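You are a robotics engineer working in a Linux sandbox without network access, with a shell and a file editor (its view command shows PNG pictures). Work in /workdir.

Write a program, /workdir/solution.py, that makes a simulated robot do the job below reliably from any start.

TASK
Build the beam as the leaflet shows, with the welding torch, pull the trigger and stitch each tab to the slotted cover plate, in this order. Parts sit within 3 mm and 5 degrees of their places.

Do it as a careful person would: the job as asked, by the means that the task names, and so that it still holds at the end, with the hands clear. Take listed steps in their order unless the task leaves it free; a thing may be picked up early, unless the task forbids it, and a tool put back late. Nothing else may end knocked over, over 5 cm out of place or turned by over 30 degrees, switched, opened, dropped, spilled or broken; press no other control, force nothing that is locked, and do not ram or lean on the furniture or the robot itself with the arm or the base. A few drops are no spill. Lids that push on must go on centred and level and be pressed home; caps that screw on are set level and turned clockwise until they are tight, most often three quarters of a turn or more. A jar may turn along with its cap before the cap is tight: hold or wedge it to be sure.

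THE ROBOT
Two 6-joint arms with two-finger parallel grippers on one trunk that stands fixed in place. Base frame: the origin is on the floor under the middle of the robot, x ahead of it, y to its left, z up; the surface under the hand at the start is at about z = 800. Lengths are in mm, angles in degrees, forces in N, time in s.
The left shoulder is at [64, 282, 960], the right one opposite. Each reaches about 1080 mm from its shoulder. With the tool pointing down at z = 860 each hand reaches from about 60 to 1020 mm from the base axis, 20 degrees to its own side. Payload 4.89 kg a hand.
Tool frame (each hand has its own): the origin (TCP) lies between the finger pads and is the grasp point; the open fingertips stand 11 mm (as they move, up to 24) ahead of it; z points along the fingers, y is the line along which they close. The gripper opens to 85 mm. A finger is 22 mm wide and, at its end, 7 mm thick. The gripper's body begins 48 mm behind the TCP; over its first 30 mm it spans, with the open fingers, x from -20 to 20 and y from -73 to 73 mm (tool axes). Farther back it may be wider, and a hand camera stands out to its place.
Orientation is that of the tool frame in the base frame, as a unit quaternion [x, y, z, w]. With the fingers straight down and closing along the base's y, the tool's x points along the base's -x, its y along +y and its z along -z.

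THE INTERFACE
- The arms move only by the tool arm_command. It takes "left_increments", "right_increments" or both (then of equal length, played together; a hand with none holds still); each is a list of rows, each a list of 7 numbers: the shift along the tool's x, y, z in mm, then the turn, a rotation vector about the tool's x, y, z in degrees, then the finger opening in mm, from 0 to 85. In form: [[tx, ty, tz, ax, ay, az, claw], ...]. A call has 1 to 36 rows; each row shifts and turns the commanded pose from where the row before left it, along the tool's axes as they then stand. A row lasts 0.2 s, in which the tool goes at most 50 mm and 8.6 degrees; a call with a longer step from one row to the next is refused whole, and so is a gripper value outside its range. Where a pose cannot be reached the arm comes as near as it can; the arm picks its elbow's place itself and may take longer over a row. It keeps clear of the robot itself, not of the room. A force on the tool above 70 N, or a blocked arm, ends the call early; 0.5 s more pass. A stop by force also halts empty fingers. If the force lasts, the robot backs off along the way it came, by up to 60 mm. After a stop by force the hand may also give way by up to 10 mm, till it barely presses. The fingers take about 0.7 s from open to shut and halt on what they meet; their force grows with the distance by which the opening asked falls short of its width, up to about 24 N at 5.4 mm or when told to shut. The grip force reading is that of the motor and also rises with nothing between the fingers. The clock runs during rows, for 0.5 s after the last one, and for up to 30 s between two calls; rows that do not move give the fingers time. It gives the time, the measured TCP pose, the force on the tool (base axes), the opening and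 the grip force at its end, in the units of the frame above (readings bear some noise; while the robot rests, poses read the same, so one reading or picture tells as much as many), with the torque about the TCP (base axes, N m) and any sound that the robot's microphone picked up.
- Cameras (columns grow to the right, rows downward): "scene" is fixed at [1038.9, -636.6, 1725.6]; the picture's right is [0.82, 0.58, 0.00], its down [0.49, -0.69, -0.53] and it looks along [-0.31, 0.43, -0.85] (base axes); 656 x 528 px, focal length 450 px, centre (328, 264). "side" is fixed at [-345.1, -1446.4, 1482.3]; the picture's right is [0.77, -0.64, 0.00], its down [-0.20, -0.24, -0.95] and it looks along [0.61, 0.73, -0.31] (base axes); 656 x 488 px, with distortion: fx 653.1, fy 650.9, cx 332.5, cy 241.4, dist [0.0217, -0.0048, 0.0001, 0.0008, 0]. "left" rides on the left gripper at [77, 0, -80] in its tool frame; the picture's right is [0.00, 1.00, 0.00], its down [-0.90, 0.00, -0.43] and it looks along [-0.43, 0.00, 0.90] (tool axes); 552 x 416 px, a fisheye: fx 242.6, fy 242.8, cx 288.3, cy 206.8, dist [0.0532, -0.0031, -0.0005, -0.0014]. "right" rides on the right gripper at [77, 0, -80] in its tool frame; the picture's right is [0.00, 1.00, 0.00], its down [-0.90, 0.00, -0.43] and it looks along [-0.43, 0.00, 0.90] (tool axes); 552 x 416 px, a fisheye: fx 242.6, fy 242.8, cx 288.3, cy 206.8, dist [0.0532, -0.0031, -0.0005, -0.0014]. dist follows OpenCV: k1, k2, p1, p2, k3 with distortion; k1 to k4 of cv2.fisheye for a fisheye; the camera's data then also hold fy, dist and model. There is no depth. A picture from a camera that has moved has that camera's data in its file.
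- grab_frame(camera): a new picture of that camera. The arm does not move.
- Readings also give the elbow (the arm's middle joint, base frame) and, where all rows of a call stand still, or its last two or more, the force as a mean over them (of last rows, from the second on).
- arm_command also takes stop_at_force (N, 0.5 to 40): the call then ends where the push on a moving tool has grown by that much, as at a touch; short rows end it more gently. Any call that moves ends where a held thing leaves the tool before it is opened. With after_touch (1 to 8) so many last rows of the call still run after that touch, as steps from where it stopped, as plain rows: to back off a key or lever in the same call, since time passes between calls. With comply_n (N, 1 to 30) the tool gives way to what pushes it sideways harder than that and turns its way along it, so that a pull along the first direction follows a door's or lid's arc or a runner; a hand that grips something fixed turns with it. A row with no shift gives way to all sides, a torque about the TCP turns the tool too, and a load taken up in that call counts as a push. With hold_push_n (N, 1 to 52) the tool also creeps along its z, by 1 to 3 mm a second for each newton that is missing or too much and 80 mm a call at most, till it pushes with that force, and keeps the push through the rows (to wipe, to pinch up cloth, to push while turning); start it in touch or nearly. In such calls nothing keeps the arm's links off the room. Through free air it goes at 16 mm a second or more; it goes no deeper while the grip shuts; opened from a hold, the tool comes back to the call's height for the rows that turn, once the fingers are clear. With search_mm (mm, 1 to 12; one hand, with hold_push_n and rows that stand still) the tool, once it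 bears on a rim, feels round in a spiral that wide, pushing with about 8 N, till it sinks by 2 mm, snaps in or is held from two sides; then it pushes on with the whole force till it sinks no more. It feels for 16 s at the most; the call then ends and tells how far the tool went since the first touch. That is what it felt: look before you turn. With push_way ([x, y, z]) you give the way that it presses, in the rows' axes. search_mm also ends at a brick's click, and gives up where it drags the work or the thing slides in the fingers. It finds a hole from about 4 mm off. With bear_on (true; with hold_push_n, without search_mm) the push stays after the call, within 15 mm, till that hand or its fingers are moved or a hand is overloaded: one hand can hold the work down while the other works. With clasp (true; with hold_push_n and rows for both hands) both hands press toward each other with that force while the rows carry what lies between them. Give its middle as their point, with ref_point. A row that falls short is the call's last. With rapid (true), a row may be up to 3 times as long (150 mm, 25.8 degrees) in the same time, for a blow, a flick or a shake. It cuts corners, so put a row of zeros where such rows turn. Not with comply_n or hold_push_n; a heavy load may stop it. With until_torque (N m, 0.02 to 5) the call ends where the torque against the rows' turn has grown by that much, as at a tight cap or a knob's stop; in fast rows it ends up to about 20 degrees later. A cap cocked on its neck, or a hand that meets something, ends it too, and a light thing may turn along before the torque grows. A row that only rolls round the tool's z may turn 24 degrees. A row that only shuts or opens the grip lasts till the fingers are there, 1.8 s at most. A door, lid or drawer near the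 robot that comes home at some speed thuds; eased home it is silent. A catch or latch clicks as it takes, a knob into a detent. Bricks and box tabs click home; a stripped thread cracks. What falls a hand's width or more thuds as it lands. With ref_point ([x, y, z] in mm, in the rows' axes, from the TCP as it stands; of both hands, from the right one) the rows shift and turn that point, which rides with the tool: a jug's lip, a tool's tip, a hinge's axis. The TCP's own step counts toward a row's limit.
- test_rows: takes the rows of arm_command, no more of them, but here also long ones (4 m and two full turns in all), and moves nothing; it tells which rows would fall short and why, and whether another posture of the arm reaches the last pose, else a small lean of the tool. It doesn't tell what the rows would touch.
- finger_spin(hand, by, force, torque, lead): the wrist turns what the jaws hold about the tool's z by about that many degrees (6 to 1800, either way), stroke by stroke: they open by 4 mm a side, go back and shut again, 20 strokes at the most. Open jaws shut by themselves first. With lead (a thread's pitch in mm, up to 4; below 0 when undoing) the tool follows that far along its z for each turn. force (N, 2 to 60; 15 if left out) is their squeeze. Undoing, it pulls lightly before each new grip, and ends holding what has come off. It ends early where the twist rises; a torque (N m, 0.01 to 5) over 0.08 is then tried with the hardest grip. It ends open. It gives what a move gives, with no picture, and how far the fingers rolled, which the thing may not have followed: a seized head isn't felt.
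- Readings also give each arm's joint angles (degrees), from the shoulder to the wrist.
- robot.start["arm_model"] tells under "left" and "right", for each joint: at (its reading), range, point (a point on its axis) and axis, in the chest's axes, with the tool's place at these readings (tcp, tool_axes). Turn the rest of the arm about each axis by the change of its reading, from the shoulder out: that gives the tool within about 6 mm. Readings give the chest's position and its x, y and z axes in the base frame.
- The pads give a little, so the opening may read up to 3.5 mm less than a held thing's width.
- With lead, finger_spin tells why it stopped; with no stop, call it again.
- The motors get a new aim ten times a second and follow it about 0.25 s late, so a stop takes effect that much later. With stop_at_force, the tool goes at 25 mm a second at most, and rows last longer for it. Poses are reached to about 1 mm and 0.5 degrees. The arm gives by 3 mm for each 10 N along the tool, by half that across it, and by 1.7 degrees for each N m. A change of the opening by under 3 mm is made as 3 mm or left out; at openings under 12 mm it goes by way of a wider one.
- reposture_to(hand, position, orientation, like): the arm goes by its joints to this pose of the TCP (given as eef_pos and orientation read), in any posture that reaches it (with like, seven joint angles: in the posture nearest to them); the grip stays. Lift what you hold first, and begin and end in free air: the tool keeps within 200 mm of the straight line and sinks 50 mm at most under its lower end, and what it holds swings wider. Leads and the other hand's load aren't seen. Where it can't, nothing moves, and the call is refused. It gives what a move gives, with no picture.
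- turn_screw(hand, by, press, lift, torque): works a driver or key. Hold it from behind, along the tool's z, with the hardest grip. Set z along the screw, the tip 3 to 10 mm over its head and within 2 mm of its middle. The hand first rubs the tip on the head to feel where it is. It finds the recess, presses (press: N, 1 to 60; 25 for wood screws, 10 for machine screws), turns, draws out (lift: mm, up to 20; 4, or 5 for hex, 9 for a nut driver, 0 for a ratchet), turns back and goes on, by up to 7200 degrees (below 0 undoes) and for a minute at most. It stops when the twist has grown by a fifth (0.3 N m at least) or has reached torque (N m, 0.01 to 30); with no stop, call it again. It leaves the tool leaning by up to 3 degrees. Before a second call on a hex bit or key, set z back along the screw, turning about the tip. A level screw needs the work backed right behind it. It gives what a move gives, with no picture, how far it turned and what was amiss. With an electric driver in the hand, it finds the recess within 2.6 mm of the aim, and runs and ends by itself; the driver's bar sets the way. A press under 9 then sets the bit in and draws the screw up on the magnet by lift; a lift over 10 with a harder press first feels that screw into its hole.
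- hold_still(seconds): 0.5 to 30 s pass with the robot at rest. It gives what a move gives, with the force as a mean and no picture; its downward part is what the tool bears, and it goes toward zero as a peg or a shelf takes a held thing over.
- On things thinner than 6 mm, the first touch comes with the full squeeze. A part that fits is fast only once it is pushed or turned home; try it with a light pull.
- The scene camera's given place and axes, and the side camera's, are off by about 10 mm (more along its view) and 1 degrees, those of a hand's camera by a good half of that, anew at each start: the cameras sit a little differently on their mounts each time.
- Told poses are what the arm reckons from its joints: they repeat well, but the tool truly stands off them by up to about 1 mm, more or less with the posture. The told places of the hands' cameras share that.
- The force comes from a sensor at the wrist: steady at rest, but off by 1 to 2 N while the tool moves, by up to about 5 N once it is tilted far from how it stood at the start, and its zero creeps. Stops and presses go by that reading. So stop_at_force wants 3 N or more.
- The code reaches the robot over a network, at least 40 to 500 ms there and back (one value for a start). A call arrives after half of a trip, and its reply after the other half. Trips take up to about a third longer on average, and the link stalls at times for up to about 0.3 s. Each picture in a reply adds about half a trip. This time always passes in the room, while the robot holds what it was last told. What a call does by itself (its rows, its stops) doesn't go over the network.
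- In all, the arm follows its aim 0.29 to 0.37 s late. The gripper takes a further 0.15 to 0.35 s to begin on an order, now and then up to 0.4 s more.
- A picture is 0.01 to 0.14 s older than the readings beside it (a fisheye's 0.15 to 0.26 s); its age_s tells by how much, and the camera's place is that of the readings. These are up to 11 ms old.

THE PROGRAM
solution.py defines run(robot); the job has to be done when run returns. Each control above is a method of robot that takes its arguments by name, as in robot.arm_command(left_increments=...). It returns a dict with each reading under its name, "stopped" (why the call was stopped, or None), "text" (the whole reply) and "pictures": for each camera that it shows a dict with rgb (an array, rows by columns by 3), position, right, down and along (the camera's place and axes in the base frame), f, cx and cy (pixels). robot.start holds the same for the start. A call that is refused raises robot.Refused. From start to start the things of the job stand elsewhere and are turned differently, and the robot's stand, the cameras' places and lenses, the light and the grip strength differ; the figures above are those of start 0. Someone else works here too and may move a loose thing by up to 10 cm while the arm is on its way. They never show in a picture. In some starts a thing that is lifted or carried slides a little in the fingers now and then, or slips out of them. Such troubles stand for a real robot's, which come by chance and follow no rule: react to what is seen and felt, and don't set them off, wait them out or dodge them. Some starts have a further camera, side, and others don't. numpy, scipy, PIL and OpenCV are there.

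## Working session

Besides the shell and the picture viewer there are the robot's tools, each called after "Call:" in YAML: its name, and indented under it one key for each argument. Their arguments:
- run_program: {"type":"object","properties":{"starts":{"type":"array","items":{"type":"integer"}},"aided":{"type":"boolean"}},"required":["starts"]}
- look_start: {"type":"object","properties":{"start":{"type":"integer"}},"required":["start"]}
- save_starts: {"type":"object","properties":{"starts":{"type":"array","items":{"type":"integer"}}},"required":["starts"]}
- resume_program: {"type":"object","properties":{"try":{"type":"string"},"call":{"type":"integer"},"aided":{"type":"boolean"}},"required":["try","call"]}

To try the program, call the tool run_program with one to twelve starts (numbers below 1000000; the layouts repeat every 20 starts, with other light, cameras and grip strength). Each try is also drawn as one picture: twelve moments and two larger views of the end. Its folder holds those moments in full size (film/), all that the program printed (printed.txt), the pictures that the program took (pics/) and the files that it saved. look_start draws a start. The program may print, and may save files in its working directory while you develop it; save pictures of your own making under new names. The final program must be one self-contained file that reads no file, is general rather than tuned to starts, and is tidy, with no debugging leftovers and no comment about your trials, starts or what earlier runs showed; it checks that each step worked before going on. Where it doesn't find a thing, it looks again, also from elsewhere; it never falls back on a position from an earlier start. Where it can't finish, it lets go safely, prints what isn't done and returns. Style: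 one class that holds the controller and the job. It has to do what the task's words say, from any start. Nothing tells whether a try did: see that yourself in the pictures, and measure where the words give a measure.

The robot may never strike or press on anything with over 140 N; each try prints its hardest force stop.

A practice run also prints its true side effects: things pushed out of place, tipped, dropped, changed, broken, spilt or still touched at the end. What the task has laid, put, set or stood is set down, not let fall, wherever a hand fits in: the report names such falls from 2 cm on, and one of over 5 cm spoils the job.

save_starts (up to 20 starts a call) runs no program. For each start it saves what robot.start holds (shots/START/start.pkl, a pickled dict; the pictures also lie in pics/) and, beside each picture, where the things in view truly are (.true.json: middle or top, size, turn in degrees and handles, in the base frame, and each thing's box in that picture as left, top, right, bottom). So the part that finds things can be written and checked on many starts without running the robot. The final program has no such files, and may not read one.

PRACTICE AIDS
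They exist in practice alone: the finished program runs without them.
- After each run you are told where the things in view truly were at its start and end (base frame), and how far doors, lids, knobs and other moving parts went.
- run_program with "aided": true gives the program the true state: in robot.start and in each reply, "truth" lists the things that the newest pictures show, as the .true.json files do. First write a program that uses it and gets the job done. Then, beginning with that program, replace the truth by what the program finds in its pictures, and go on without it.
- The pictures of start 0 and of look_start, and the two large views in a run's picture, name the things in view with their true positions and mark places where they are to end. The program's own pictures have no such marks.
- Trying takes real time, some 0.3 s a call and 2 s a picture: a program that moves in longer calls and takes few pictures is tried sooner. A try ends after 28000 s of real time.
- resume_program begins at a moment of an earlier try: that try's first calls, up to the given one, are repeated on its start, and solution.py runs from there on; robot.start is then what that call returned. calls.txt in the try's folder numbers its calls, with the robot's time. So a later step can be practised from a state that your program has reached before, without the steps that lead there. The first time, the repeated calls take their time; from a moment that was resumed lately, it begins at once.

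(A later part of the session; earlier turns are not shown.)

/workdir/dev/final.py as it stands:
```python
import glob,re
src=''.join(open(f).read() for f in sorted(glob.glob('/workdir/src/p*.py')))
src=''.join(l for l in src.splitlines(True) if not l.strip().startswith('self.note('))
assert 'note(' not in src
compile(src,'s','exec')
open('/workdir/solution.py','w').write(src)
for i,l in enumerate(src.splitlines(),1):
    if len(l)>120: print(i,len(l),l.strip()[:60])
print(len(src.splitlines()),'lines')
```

Call:
run_program:
  starts: [137,79,83,55,72,45,40,82]

```text
start 137: the program ran to its end; ended at 149 s after 80 calls; force stops 0; side effects: none; picture: runs/110_start137/film.png
truly, at the start (base frame, mm): long notched rail middle [615.0, 347.0, 829.0], turned 0.0 degrees; long notched rail middle [615.0, 307.0, 829.0], turned 0.0 degrees; short cross rib middle [534.0, 237.0, 831.0], turned -90.0 degrees; short cross rib middle [588.0, 237.0, 831.0], turned -90.0 degrees; short cross rib middle [642.0, 237.0, 831.0], turned -90.0 degrees; short cross rib middle [696.0, 237.0, 831.0], turned -90.0 degrees; slotted cover plate middle [615.0, 141.0, 827.0], turned 0.0 degrees; welding torch middle [745.0, -191.0, 814.0], turned -144.0 degrees; trigger mode dial middle [730.0, 545.0, 1068.0], turned to 0.0 degrees (shut 0.0, open 70.0); gas test button middle [733.0, 612.0, 985.0], slid to -0.0 (shut 0.0, open 4.0); beam jig middle [585.0, -35.0, 813.0], turned -90.0 degrees; current dial middle [730.0, 665.0, 1068.0], turned to 100.0 degrees (shut 0.0, open 200.0); steel test coupon middle [550.0, -235.0, 803.0], turned -86.0 degrees; welding magnet middle [555.0, 426.0, 808.0], turned 10.0 degrees; beam parts board middle [615.0,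 235.0, 812.0], turned -90.0 degrees; gas nozzle middle [720.0, -17.0, 813.0], turned -144.0 degrees
truly, at the end (base frame, mm): long notched rail middle [565.0, -35.0, 832.0], turned -90.0 degrees; long notched rail middle [605.0, -35.0, 832.0], turned -90.0 degrees; short cross rib middle [534.0, 237.0, 831.0], turned -90.0 degrees; short cross rib middle [588.0, 237.0, 831.0], turned -90.0 degrees; short cross rib middle [642.0, 237.0, 831.0], turned -90.0 degrees; short cross rib middle [696.0, 237.0, 831.0], turned -90.0 degrees; slotted cover plate middle [615.0, 141.0, 827.0], turned 0.0 degrees; welding torch middle [745.0, -191.0, 814.0], turned -144.0 degrees; beam jig middle [585.0, -35.0, 813.0], turned -90.0 degrees; gas nozzle middle [720.0, -17.0, 813.0], turned -144.0 degrees; steel test coupon middle [550.0, -235.0, 803.0], turned -86.0 degrees; steel test coupon middle [646.0, -255.0, 803.0], turned -71.0 degrees; wire brush middle [545.0, -500.0, 820.0], turned 93.0 degrees; beam parts board middle [615.0, 235.0, 812.0], turned -90.0 degrees; pliers middle [632.0, -462.0, 808.0], turned -82.0 degrees; torch trigger middle [761.0, -268.0, 815.0], slid to -0.0 (shut 0.0, open 4.0)
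truly, parts that move: trigger mode dial turns from 0 (shut) to 70 (open) degrees: 0 at the start, 0 to 0 on the way, 0 at the end; gas test button slides from 0 (shut) to 4 (open) mm: -0 at the start, -0 to -0 on the way, -0 at the end; current dial turns from 0 (shut) to 200 (open) degrees: 100 at the start, 100 to 100 on the way, 100 at the end; torch trigger slides from 0 (shut) to 4 (open) mm: -0 at the start, -0 to -0 on the way, -0 at the end
The beam is built, each tab is stitched and the torch is back in its place.

start 79: the program ran to its end; ended at 174 s after 98 calls; force stops 0; side effects: none; picture: runs/110_start79/film.png
truly, at the start (base frame, mm): long notched rail middle [615.0, 297.0, 829.0], turned 0.0 degrees; long notched rail middle [615.0, 257.0, 829.0], turned 0.0 degrees; short cross rib middle [534.0, 187.0, 831.0], turned -90.0 degrees; short cross rib middle [588.0, 187.0, 831.0], turned -90.0 degrees; short cross rib middle [642.0, 187.0, 831.0], turned -90.0 degrees; short cross rib middle [696.0, 187.0, 831.0], turned -90.0 degrees; slotted cover plate middle [615.0, 91.0, 827.0], turned 0.0 degrees; welding torch middle [745.0, -241.0, 814.0], turned -144.0 degrees; welding magnet middle [555.0, 376.0, 808.0], turned 10.0 degrees; beam parts board middle [615.0, 185.0, 812.0], turned -90.0 degrees; trigger mode dial middle [730.0, 495.0, 1068.0], turned to 0.0 degrees (shut 0.0, open 70.0); beam jig middle [585.0, -85.0, 813.0], turned -90.0 degrees; magnetic earth clamp middle [545.0, 515.0, 831.0], turned -90.0 degrees; steel test coupon middle [550.0, -285.0, 803.0], turned -86.0 degrees; gas nozzle middle [720.0, -67.0, 813.0], turned -144.0 degrees; gas test button middle [732.0, 562.0, 985.0], slid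 to -0.0 (shut 0.0, open 4.0)
truly, at the end (base frame, mm): long notched rail middle [565.0, -85.0, 832.0], turned -90.0 degrees; long notched rail middle [605.0, -84.0, 832.0], turned -90.0 degrees; short cross rib middle [534.0, 187.0, 831.0], turned -90.0 degrees; short cross rib middle [588.0, 187.0, 831.0], turned -90.0 degrees; short cross rib middle [642.0, 187.0, 831.0], turned -90.0 degrees; short cross rib middle [696.0, 187.0, 831.0], turned -90.0 degrees; slotted cover plate middle [615.0, 91.0, 827.0], turned 0.0 degrees; welding torch middle [745.0, -241.0, 814.0], turned -144.0 degrees; beam jig middle [585.0, -85.0, 813.0], turned -90.0 degrees; gas nozzle middle [720.0, -67.0, 813.0], turned -144.0 degrees; steel test coupon middle [550.0, -285.0, 803.0], turned -86.0 degrees; wire brush middle [545.0, -550.0, 820.0], turned 93.0 degrees; steel test coupon middle [696.0, -306.0, 803.0], turned -82.0 degrees; beam parts board middle [615.0, 185.0, 812.0], turned -90.0 degrees; torch trigger middle [761.0, -317.0, 815.0], slid to -0.0 (shut 0.0, open 4.0); pliers middle [633.0, -512.0, 808.0], turned -82.0 degrees
truly, parts that move: trigger mode dial turns from 0 (shut) to 70 (open) degrees: 0 at the start, 0 to 0 on the way, 0 at the end; gas test button slides from 0 (shut) to 4 (open) mm: -0 at the start, -0 to -0 on the way, -0 at the end; current dial turns from 0 (shut) to 200 (open) degrees: 100 at the start, 100 to 100 on the way, 100 at the end; torch trigger slides from 0 (shut) to 4 (open) mm: -0 at the start, -0 to -0 on the way, -0 at the end
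The beam is built, each tab is stitched and the torch is back in its place.

start 83: the program ran to its end; ended at 138 s after 80 calls; force stops 0; side effects: none; picture: runs/110_start83/film.png
truly, at the start (base frame, mm): long notched rail middle [615.0, 247.0, 829.0], turned 0.0 degrees; long notched rail middle [615.0, 207.0, 829.0], turned 0.0 degrees; short cross rib middle [534.0, 137.0, 831.0], turned -90.0 degrees; short cross rib middle [588.0, 137.0, 831.0], turned -90.0 degrees; short cross rib middle [642.0, 137.0, 831.0], turned -90.0 degrees; short cross rib middle [696.0, 137.0, 831.0], turned -90.0 degrees; slotted cover plate middle [615.0, 41.0, 827.0], turned 0.0 degrees; welding torch middle [745.0, -291.0, 814.0], turned -144.0 degrees; trigger mode dial middle [730.0, 445.0, 1068.0], turned to 0.0 degrees (shut 0.0, open 70.0); steel test coupon middle [693.0, -368.0, 803.0], turned -99.0 degrees; steel test coupon middle [550.0, -335.0, 803.0], turned -86.0 degrees; torch trigger middle [761.0, -368.0, 815.0], slid to -0.0 (shut 0.0, open 4.0); welding magnet middle [555.0, 326.0, 808.0], turned 10.0 degrees; beam jig middle [585.0, -135.0, 813.0], turned -90.0 degrees; beam parts board middle [615.0, 135.0, 812.0], turned -90.0 degrees; gas nozzle middle [720.0, -117.0, 813.0], turned -144.0 degrees
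truly, at the end (base frame, mm): long notched rail middle [565.0, -135.0, 832.0], turned -90.0 degrees; long notched rail middle [605.0, -135.0, 832.0], turned -90.0 degrees; short cross rib middle [534.0, 137.0, 831.0], turned -90.0 degrees; short cross rib middle [588.0, 137.0, 831.0], turned -90.0 degrees; short cross rib middle [642.0, 137.0, 831.0], turned -90.0 degrees; short cross rib middle [696.0, 137.0, 831.0], turned -90.0 degrees; slotted cover plate middle [615.0, 41.0, 827.0], turned 0.0 degrees; welding torch middle [745.0, -291.0, 814.0], turned -144.0 degrees; beam jig middle [585.0, -135.0, 813.0], turned -90.0 degrees; gas nozzle middle [720.0, -117.0, 813.0], turned -144.0 degrees; steel test coupon middle [550.0, -335.0, 803.0], turned -86.0 degrees; beam parts board middle [615.0, 135.0, 812.0], turned -90.0 degrees; steel test coupon middle [693.0, -368.0, 803.0], turned -99.0 degrees; wire brush middle [545.0, -600.0, 820.0], turned 93.0 degrees; torch trigger middle [761.0, -368.0, 815.0], slid to -0.0 (shut 0.0, open 4.0); pliers middle [632.0, -562.0, 808.0], turned -82.0 degrees
truly, parts that move: trigger mode dial turns from 0 (shut) to 70 (open) degrees: 0 at the start, 0 to 0 on the way, 0 at the end; torch trigger slides from 0 (shut) to 4 (open) mm: -0 at the start, -0 to -0 on the way, -0 at the end; welder power switch turns from 0 (shut) to 90 (open) degrees: 90 at the start, 90 to 90 on the way, 90 at the end; gas test button slides from 0 (shut) to 4 (open) mm: -0 at the start, -0 to -0 on the way, -0 at the end
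The beam is built, each tab is stitched and the torch is back in its place.

start 55: the program ran to its end; ended at 148 s after 80 calls; force stops 0; side effects: none; picture: runs/110_start55/film.png
truly, at the start (base frame, mm): long notched rail middle [765.0, 247.0, 829.0], turned 0.0 degrees; long notched rail middle [765.0, 207.0, 829.0], turned 0.0 degrees; short cross rib middle [684.0, 137.0, 831.0], turned -90.0 degrees; short cross rib middle [738.0, 137.0, 831.0], turned -90.0 degrees; short cross rib middle [792.0, 137.0, 831.0], turned -90.0 degrees; short cross rib middle [846.0, 137.0, 831.0], turned -90.0 degrees; slotted cover plate middle [765.0, 41.0, 827.0], turned 0.0 degrees; welding torch middle [895.0, -291.0, 814.0], turned -144.0 degrees; steel test coupon middle [700.0, -335.0, 803.0], turned -86.0 degrees; welding magnet middle [705.0, 326.0, 808.0], turned 10.0 degrees; beam jig middle [735.0, -135.0, 813.0], turned -90.0 degrees; trigger mode dial middle [880.0, 445.0, 1068.0], turned to 0.0 degrees (shut 0.0, open 70.0); magnetic earth clamp middle [695.0, 465.0, 831.0], turned -90.0 degrees; beam parts board middle [765.0, 135.0, 812.0], turned -90.0 degrees; current dial middle [880.0, 565.0, 1068.0], turned to 100.0 degrees (shut 0.0, open 200.0); steel test coupon middle [850.0, -356.0, 803.0], turned -109.0 degrees
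truly, at the end (base frame, mm): long notched rail middle [715.0, -135.0, 832.0], turned -90.0 degrees; long notched rail middle [755.0, -136.0, 832.0], turned -90.0 degrees; short cross rib middle [684.0, 137.0, 831.0], turned -90.0 degrees; short cross rib middle [738.0, 137.0, 831.0], turned -90.0 degrees; short cross rib middle [792.0, 137.0, 831.0], turned -90.0 degrees; short cross rib middle [846.0, 137.0, 831.0], turned -90.0 degrees; slotted cover plate middle [765.0, 41.0, 827.0], turned 0.0 degrees; welding torch middle [895.0, -291.0, 814.0], turned -144.0 degrees; beam jig middle [735.0, -135.0, 813.0], turned -90.0 degrees; gas nozzle middle [870.0, -117.0, 813.0], turned -144.0 degrees; steel test coupon middle [700.0, -335.0, 803.0], turned -86.0 degrees; steel test coupon middle [850.0, -356.0, 803.0], turned -109.0 degrees; beam parts board middle [765.0, 135.0, 812.0], turned -90.0 degrees; torch trigger middle [911.0, -368.0, 815.0], slid to -0.0 (shut 0.0, open 4.0); flat steel plate middle [1021.0, -308.0, 803.0], turned -79.0 degrees; leaflet middle [1015.0, 110.0, 933.0], turned -90.0 degrees
truly, parts that move: trigger mode dial turns from 0 (shut) to 70 (open) degrees: 0 at the start, 0 to 0 on the way, 0 at the end; current dial turns from 0 (shut) to 200 (open) degrees: 100 at the start, 100 to 100 on the way, 100 at the end; torch trigger slides from 0 (shut) to 4 (open) mm: -0 at the start, -0 to -0 on the way, -0 at the end; welder power switch turns from 0 (shut) to 90 (open) degrees: 90 at the start, 90 to 90 on the way, 90 at the end
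The beam is built, each tab is stitched and the torch is back in its place.

start 72: the program ran to its end; ended at 140 s after 80 calls; force stops 0; side effects: none; picture: runs/110_start72/film.png
truly, at the start (base frame, mm): long notched rail middle [715.0, 397.0, 829.0], turned 0.0 degrees; long notched rail middle [715.0, 357.0, 829.0], turned 0.0 degrees; short cross rib middle [634.0, 287.0, 831.0], turned -90.0 degrees; short cross rib middle [688.0, 287.0, 831.0], turned -90.0 degrees; short cross rib middle [742.0, 287.0, 831.0], turned -90.0 degrees; short cross rib middle [796.0, 287.0, 831.0], turned -90.0 degrees; slotted cover plate middle [715.0, 191.0, 827.0], turned 0.0 degrees; welding torch middle [845.0, -141.0, 814.0], turned -144.0 degrees; welding magnet middle [655.0, 476.0, 808.0], turned 10.0 degrees; trigger mode dial middle [830.0, 595.0, 1068.0], turned to 0.0 degrees (shut 0.0, open 70.0); magnetic earth clamp middle [645.0, 615.0, 831.0], turned -90.0 degrees; current dial middle [830.0, 715.0, 1068.0], turned to 100.0 degrees (shut 0.0, open 200.0); welder power switch middle [830.0, 730.0, 985.0], turned to 90.0 degrees (shut 0.0, open 90.0); beam parts board middle [715.0, 285.0, 812.0], turned -90.0 degrees; steel test coupon middle [650.0, -185.0, 803.0], turned -86.0 degrees; earth plug middle [808.0, 720.0, 875.0], turned -90.0 degrees
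truly, at the end (base frame, mm): long notched rail middle [665.0, 15.0, 832.0], turned -90.0 degrees; long notched rail middle [705.0, 15.0, 832.0], turned -90.0 degrees; short cross rib middle [634.0, 287.0, 831.0], turned -90.0 degrees; short cross rib middle [688.0, 287.0, 831.0], turned -90.0 degrees; short cross rib middle [742.0, 287.0, 831.0], turned -90.0 degrees; short cross rib middle [796.0, 287.0, 831.0], turned -90.0 degrees; slotted cover plate middle [715.0, 191.0, 827.0], turned 0.0 degrees; welding torch middle [845.0, -141.0, 814.0], turned -144.0 degrees; beam jig middle [685.0, 15.0, 813.0], turned -90.0 degrees; gas nozzle middle [820.0, 33.0, 813.0], turned -144.0 degrees; steel test coupon middle [650.0, -185.0, 803.0], turned -86.0 degrees; beam parts board middle [715.0, 285.0, 812.0], turned -90.0 degrees; steel test coupon middle [810.0, -208.0, 803.0], turned -114.0 degrees; wire brush middle [645.0, -450.0, 820.0], turned 93.0 degrees; torch trigger middle [861.0, -217.0, 815.0], slid to -0.0 (shut 0.0, open 4.0); flat steel plate middle [957.0, -186.0, 803.0], turned -71.0 degrees
truly, parts that move: trigger mode dial turns from 0 (shut) to 70 (open) degrees: 0 at the start, 0 to 0 on the way, 0 at the end; current dial turns from 0 (shut) to 200 (open) degrees: 100 at the start, 100 to 100 on the way, 100 at the end; welder power switch turns from 0 (shut) to 90 (open) degrees: 90 at the start, 90 to 90 on the way, 90 at the end; torch trigger slides from 0 (shut) to 4 (open) mm: -0 at the start, -0 to -0 on the way, -0 at the end
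The beam is built, each tab is stitched and the torch is back in its place.

start 45: the program ran to its end; ended at 280 s after 134 calls; force stops 0; side effects: none; picture: runs/110_start45/film.png
truly, at the start (base frame, mm): long notched rail middle [715.0, 197.0, 829.0], turned 0.0 degrees; long notched rail middle [715.0, 157.0, 829.0], turned 0.0 degrees; short cross rib middle [634.0, 87.0, 831.0], turned -90.0 degrees; short cross rib middle [688.0, 87.0, 831.0], turned -90.0 degrees; short cross rib middle [742.0, 87.0, 831.0], turned -90.0 degrees; short cross rib middle [796.0, 87.0, 831.0], turned -90.0 degrees; slotted cover plate middle [715.0, -9.0, 827.0], turned 0.0 degrees; welding torch middle [845.0, -341.0, 814.0], turned -144.0 degrees; welding magnet middle [655.0, 276.0, 808.0], turned 10.0 degrees; steel test coupon middle [650.0, -385.0, 803.0], turned -86.0 degrees; trigger mode dial middle [830.0, 395.0, 1068.0], turned to 0.0 degrees (shut 0.0, open 70.0); beam jig middle [685.0, -185.0, 813.0], turned -90.0 degrees; magnetic earth clamp middle [645.0, 415.0, 831.0], turned -90.0 degrees; beam parts board middle [715.0, 85.0, 812.0], turned -90.0 degrees; gas test button middle [832.0, 462.0, 985.0], slid to -0.0 (shut 0.0, open 4.0); steel test coupon middle [773.0, -418.0, 803.0], turned -118.0 degrees
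truly, at the end (base frame, mm): long notched rail middle [665.0, -184.0, 832.0], turned -90.0 degrees; long notched rail middle [705.0, -184.0, 832.0], turned -90.0 degrees; short cross rib middle [634.0, 87.0, 831.0], turned -90.0 degrees; short cross rib middle [688.0, 87.0, 831.0], turned -90.0 degrees; short cross rib middle [742.0, 87.0, 831.0], turned -90.0 degrees; short cross rib middle [796.0, 87.0, 831.0], turned -90.0 degrees; slotted cover plate middle [715.0, -9.0, 827.0], turned 0.0 degrees; welding torch middle [845.0, -341.0, 814.0], turned -144.0 degrees; beam jig middle [685.0, -184.0, 813.0], turned -90.0 degrees; gas nozzle middle [820.0, -167.0, 813.0], turned -144.0 degrees; steel test coupon middle [650.0, -385.0, 803.0], turned -86.0 degrees; steel test coupon middle [773.0, -418.0, 803.0], turned -118.0 degrees; beam parts board middle [715.0, 85.0, 812.0], turned -90.0 degrees; torch trigger middle [861.0, -417.0, 815.0], slid to -0.0 (shut 0.0, open 4.0); flat steel plate middle [954.0, -322.0, 803.0], turned -95.0 degrees; wire brush middle [645.0, -650.0, 820.0], turned 93.0 degrees
truly, parts that move: trigger mode dial turns from 0 (shut) to 70 (open) degrees: 0 at the start, 0 to 0 on the way, 0 at the end; gas test button slides from 0 (shut) to 4 (open) mm: -0 at the start, -0 to -0 on the way, -0 at the end; current dial turns from 0 (shut) to 200 (open) degrees: 100 at the start, 100 to 100 on the way, 100 at the end; torch trigger slides from 0 (shut) to 4 (open) mm: -0 at the start, -0 to -0 on the way, -0 at the end; welder power switch turns from 0 (shut) to 90 (open) degrees: 90 at the start, 90 to 90 on the way, 90 at the end
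The beam is built, each tab is stitched and the torch is back in its place.

start 40: the program ran to its end; ended at 212 s after 105 calls; force stops 0; side effects: none; picture: runs/110_start40/film.png
truly, at the start (base frame, mm): long notched rail middle [665.0, 197.0, 829.0], turned 0.0 degrees; long notched rail middle [665.0, 157.0, 829.0], turned 0.0 degrees; short cross rib middle [584.0, 87.0, 831.0], turned -90.0 degrees; short cross rib middle [638.0, 87.0, 831.0], turned -90.0 degrees; short cross rib middle [692.0, 87.0, 831.0], turned -90.0 degrees; short cross rib middle [746.0, 87.0, 831.0], turned -90.0 degrees; slotted cover plate middle [665.0, -9.0, 827.0], turned 0.0 degrees; welding torch middle [795.0, -341.0, 814.0], turned -144.0 degrees; welding magnet middle [605.0, 276.0, 808.0], turned 10.0 degrees; beam parts board middle [665.0, 85.0, 812.0], turned -90.0 degrees; gas test button middle [782.0, 462.0, 985.0], slid to -0.0 (shut 0.0, open 4.0); magnetic earth clamp middle [595.0, 415.0, 831.0], turned -90.0 degrees; steel test coupon middle [600.0, -385.0, 803.0], turned -86.0 degrees; current dial middle [780.0, 515.0, 1068.0], turned to 100.0 degrees (shut 0.0, open 200.0); steel test coupon middle [682.0, -393.0, 803.0], turned -94.0 degrees; beam jig middle [635.0, -185.0, 813.0], turned -90.0 degrees
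truly, at the end (base frame, mm): long notched rail middle [615.0, -185.0, 832.0], turned -90.0 degrees; long notched rail middle [655.0, -185.0, 832.0], turned -90.0 degrees; short cross rib middle [584.0, 87.0, 831.0], turned -90.0 degrees; short cross rib middle [638.0, 87.0, 831.0], turned -90.0 degrees; short cross rib middle [692.0, 87.0, 831.0], turned -90.0 degrees; short cross rib middle [746.0, 87.0, 831.0], turned -90.0 degrees; slotted cover plate middle [665.0, -9.0, 827.0], turned 0.0 degrees; welding torch middle [795.0, -341.0, 814.0], turned -144.0 degrees; beam jig middle [635.0, -185.0, 813.0], turned -90.0 degrees; gas nozzle middle [770.0, -167.0, 813.0], turned -144.0 degrees; steel test coupon middle [600.0, -385.0, 803.0], turned -86.0 degrees; steel test coupon middle [682.0, -393.0, 803.0], turned -94.0 degrees; beam parts board middle [665.0, 85.0, 812.0], turned -90.0 degrees; torch trigger middle [811.0, -418.0, 815.0], slid to -0.0 (shut 0.0, open 4.0); wire brush middle [595.0, -650.0, 820.0], turned 93.0 degrees; flat steel plate middle [908.0, -329.0, 803.0], turned -88.0 degrees
truly, parts that move: gas test button slides from 0 (shut) to 4 (open) mm: -0 at the start, -0 to -0 on the way, -0 at the end; current dial turns from 0 (shut) to 200 (open) degrees: 100 at the start, 100 to 100 on the way, 100 at the end; torch trigger slides from 0 (shut) to 4 (open) mm: -0 at the start, -0 to -0 on the way, -0 at the end; welder power switch turns from 0 (shut) to 90 (open) degrees: 90 at the start, 90 to 90 on the way, 90 at the end; trigger mode dial turns from 0 (shut) to 70 (open) degrees: 0 at the start, 0 to 0 on the way, 0 at the end
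The beam is built, each tab is stitched and the torch is back in its place.

start 82: the program ran to its end; ended at 165 s after 92 calls; force stops 0; side effects: none; picture: runs/110_start82/film.png
truly, at the start (base frame, mm): long notched rail middle [601.0, 245.0, 829.0], turned 1.0 degrees; long notched rail middle [602.0, 205.0, 829.0], turned 1.0 degrees; short cross rib middle [522.0, 134.0, 831.0], turned -89.0 degrees; short cross rib middle [576.0, 135.0, 831.0], turned -89.0 degrees; short cross rib middle [630.0, 135.0, 831.0], turned -89.0 degrees; short cross rib middle [684.0, 136.0, 831.0], turned -89.0 degrees; slotted cover plate middle [604.0, 39.0, 827.0], turned 1.0 degrees; welding torch middle [745.0, -291.0, 814.0], turned -144.0 degrees; steel test coupon middle [550.0, -335.0, 803.0], turned -86.0 degrees; welding magnet middle [555.0, 326.0, 808.0], turned 10.0 degrees; beam jig middle [585.0, -135.0, 813.0], turned -90.0 degrees; beam parts board middle [603.0, 133.0, 812.0], turned -89.0 degrees; steel test coupon middle [695.0, -348.0, 803.0], turned -95.0 degrees; trigger mode dial middle [730.0, 445.0, 1068.0], turned to 0.0 degrees (shut 0.0, open 70.0); torch trigger middle [761.0, -368.0, 815.0], slid to -0.0 (shut 0.0, open 4.0); gas nozzle middle [720.0, -117.0, 813.0], turned -144.0 degrees
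truly, at the end (base frame, mm): long notched rail middle [565.0, -135.0, 832.0], turned -90.0 degrees; long notched rail middle [605.0, -136.0, 832.0], turned -90.0 degrees; short cross rib middle [522.0, 134.0, 831.0], turned -89.0 degrees; short cross rib middle [576.0, 134.0, 831.0], turned -89.0 degrees; short cross rib middle [630.0, 135.0, 831.0], turned -89.0 degrees; short cross rib middle [684.0, 136.0, 831.0], turned -89.0 degrees; slotted cover plate middle [604.0, 39.0, 827.0], turned 1.0 degrees; welding torch middle [745.0, -291.0, 814.0], turned -144.0 degrees; beam jig middle [585.0, -135.0, 813.0], turned -90.0 degrees; gas nozzle middle [720.0, -117.0, 813.0], turned -144.0 degrees; steel test coupon middle [550.0, -335.0, 803.0], turned -86.0 degrees; steel test coupon middle [695.0, -348.0, 803.0], turned -95.0 degrees; beam parts board middle [603.0, 133.0, 812.0], turned -89.0 degrees; wire brush middle [545.0, -600.0, 820.0], turned 93.0 degrees; torch trigger middle [761.0, -368.0, 815.0], slid to -0.0 (shut 0.0, open 4.0); pliers middle [632.0, -562.0, 808.0], turned -82.0 degrees
truly, parts that move: trigger mode dial turns from 0 (shut) to 70 (open) degrees: 0 at the start, 0 to 0 on the way, 0 at the end; torch trigger slides from 0 (shut) to 4 (open) mm: -0 at the start, -0 to -0 on the way, -0 at the end; gas test button slides from 0 (shut) to 4 (open) mm: -0 at the start, -0 to -0 on the way, -0 at the end; current dial turns from 0 (shut) to 200 (open) degrees: 100 at the start, 100 to 100 on the way, 100 at the end
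The beam is built, each tab is stitched and the torch is back in its place.
```

```bash
cd /workdir && for d in runs/110_*; do echo == $d; grep "insert (\|DRIFT\|seated \[\|MOVE" $d/log.txt | cut -c1-120; done
```

```text
== runs/110_start137
102s insert (0, 0) -0.2 push 0.45 [0.6, -0.9, -1.5]
107s seated [-0.01  0.16  0.1  -0.19 -0.01 -0.03] 0.81
107s DRIFT [-0.24  0.07 -0.01]
143s insert (0, 0) -0.2 push 0.28 [-0.2, -0.1, -1.7]
148s seated [ 0.31 -0.09 -0.1   0.37  0.08  0.17] 0.85
148s DRIFT [-0.09  0.06  0.01]
== runs/110_start40
169s insert (0, 0) 2.1 push 0.41 [0.2, 0.4, -1.4]
174s seated [ 0.12 -0.19  1.61 -0.09 -0.37  0.  ] 0.8
174s DRIFT [0.29 0.53 0.  ]
207s insert (0, 0) 0.1 push 0.1 [0.5, 0.1, -1.5]
212s seated [ 0.24  0.07  0.92 -0.02 -0.31  0.16] 0.78
212s DRIFT [0.51 0.35 0.03]
== runs/110_start45
110s insert (0, 0) 2.6 push 0.4 [0.0, 0.1, -1.6]
119s insert (0.8, 0) 2.6 push 2.97 [0.5, -1.2, -2.1]
128s insert (-0.8, 0) 2.6 push 3.45 [1.2, 2.7, -2.3]
137s insert (1.6, 0) 2.8 push 11.2 [0.2, -0.9, -2.7]
144s seated [ 0.45  0.04  0.54 -0.02 -0.08 -0.11] 0.9
144s DRIFT [ 0.01  0.26 -0.3 ]
264s insert (0, 0) 12.3 push 0.41 [0.1, 0.3, -2.9]
274s insert (0.8, 0) 0.3 push 0.54 [-0.3, -0.2, -2.3]
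280s seated [ 0.28 -0.15  0.95 -0.01 -0.02 -0.06] 0.79
280s DRIFT [ 0.87  0.31 -0.02]
== runs/110_start55
101s insert (0, 0) 0.0 push 0.41 [0.0, -0.5, -1.7]
107s seated [-0.48  0.05  0.58  0.14  0.08  0.14] 0.82
107s DRIFT [ 0.17  0.51 -0.04]
142s insert (0, 0) -0.2 push 0.1 [0.1, -0.7, -1.2]
148s seated [-0.11 -0.22  0.85  0.21  0.13  0.12] 0.82
148s DRIFT [-0.12  0.64 -0.04]
== runs/110_start72
96s insert (0, 0) 0.4 push 0.5 [-0.3, -0.1, -1.6]
101s seated [ 0.33  0.19  0.29  0.21 -0.16  0.08] 0.9
101s DRIFT [ 0.13  0.15 -0.02]
135s insert (0, 0) 0.1 push 0.22 [-0.9, 0.8, -2.3]
140s seated [ 0.06  0.18  0.48  0.25 -0.1   0.17] 0.84
140s DRIFT [ 0.19  0.18 -0.04]
== runs/110_start79
100s insert (0, 0) 4.9 push 0.54 [-0.2, 0.1, -1.4]
109s insert (0.8, 0) 4.6 push 4.9 [-0.6, -2.8, -1.7]
115s seated [0.33 0.02 0.84 0.25 0.12 0.21] 0.82
115s DRIFT [ 0.28  0.02 -0.05]
151s insert (0, 0) 7.6 push 0.45 [-0.2, 0.4, -1.2]
160s insert (0.8, 0) 7.7 push 3.4 [-0.2, -3.0, -1.6]
168s insert (-0.8, 0) 7.5 push 8.01 [0.5, 2.9, -2.0]
174s seated [-0.5   0.23  0.82  0.15 -0.42  0.11] 0.81
174s DRIFT [ 0.62 -0.34  0.1 ]
== runs/110_start82
102s insert (0, 0) 7.3 push 0.86 [-0.5, 0.4, -2.0]
110s insert (0.8, 0) 7.2 push 3.01 [-0.6, -0.3, -1.7]
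118s insert (-0.8, 0) 8.0 push 8.41 [0.5, 3.5, -3.2]
124s seated [-0.29  0.38  0.03  0.1  -0.22 -0.03] 0.77
124s DRIFT [-0.07  0.26  0.03]
159s insert (0, 0) -0.3 push 0.28 [-0.1, 0.3, -1.8]
165s seated [ 0.07  0.24  0.26  0.09 -0.24  0.01] 0.8
165s DRIFT [-0.48  0.47 -0.03]
== runs/110_start83
94s insert (0, 0) 2.3 push 0.5 [0.1, 0.2, -1.2]
99s seated [ 0.08 -0.03  0.66  0.05 -0.05 -0.14] 0.68
99s DRIFT [-0.1   0.16  0.  ]
132s insert (0, 0) 0.0 push 1.06 [0.0, 1.3, 4.3]
138s seated [0.15 0.14 0.36 0.08 0.05 0.01] 0.74
138s DRIFT [ 0.21 -0.06 -0.04]
```

```bash
cd /workdir && grep -v " pic \|refresh\|  try\|in hand" runs/110_start45/log.txt | sed -n '/^14[4-9]s/,$p' | cut -c1-170 | head -12; python dev/final.py && cp solution.py final_111.py && rm -rf src_bak_111 && cp -r src src_bak_111 && diff final_108.py solution.py | wc -l
```

```text
144s SYNC right [ 2.82 -1.    0.74 -0.08  0.4   0.14] [ 2.81 -0.9   0.74 -0.08  0.4   0.14]
144s seated [ 0.45  0.04  0.54 -0.02 -0.08 -0.11] 0.9
144s DRIFT [ 0.01  0.26 -0.3 ]
153s locate rail [-0.14  0.09  0.01 -0.01  0.01 -0.03] 0.83
153s grips [('insert', 4, array([ 0.,  0., 46.]), np.int64(0), 0), ('lay', 4, array([-0.,  0., 24.]), np.float64(6.5), np.float64(6.5)), ('lay', 4, array([-0.,  0., 48.])
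167s grasp 4.0 [0.8, 0.1, 0.1]
183s search [714.2 197.6] 0.89 [713.73 197.83 808.96   0.2    0.11   0.44]
225s   closer [713.81 197.6  809.23   0.01   0.12   0.42] 0.87
225s grips [('insert', 4, array([ 0.,  0., 46.]), np.int64(0), 0), ('lay', 4, array([-0., -0., 24.]), np.float64(6.5), np.float64(6.5)), ('lay', 4, array([-0., -0., 48.])
245s grasp 4.0 [-0.4, 0.3, 0.1]
253s SYNC left [ 0.19 -0.5   1.74  0.03  0.4   0.21] [ 0.09 -0.5   1.84  0.03  0.4   0.21]
264s insert (0, 0) 12.3 push 0.41 [0.1, 0.3, -2.9]
1420 lines
37
```

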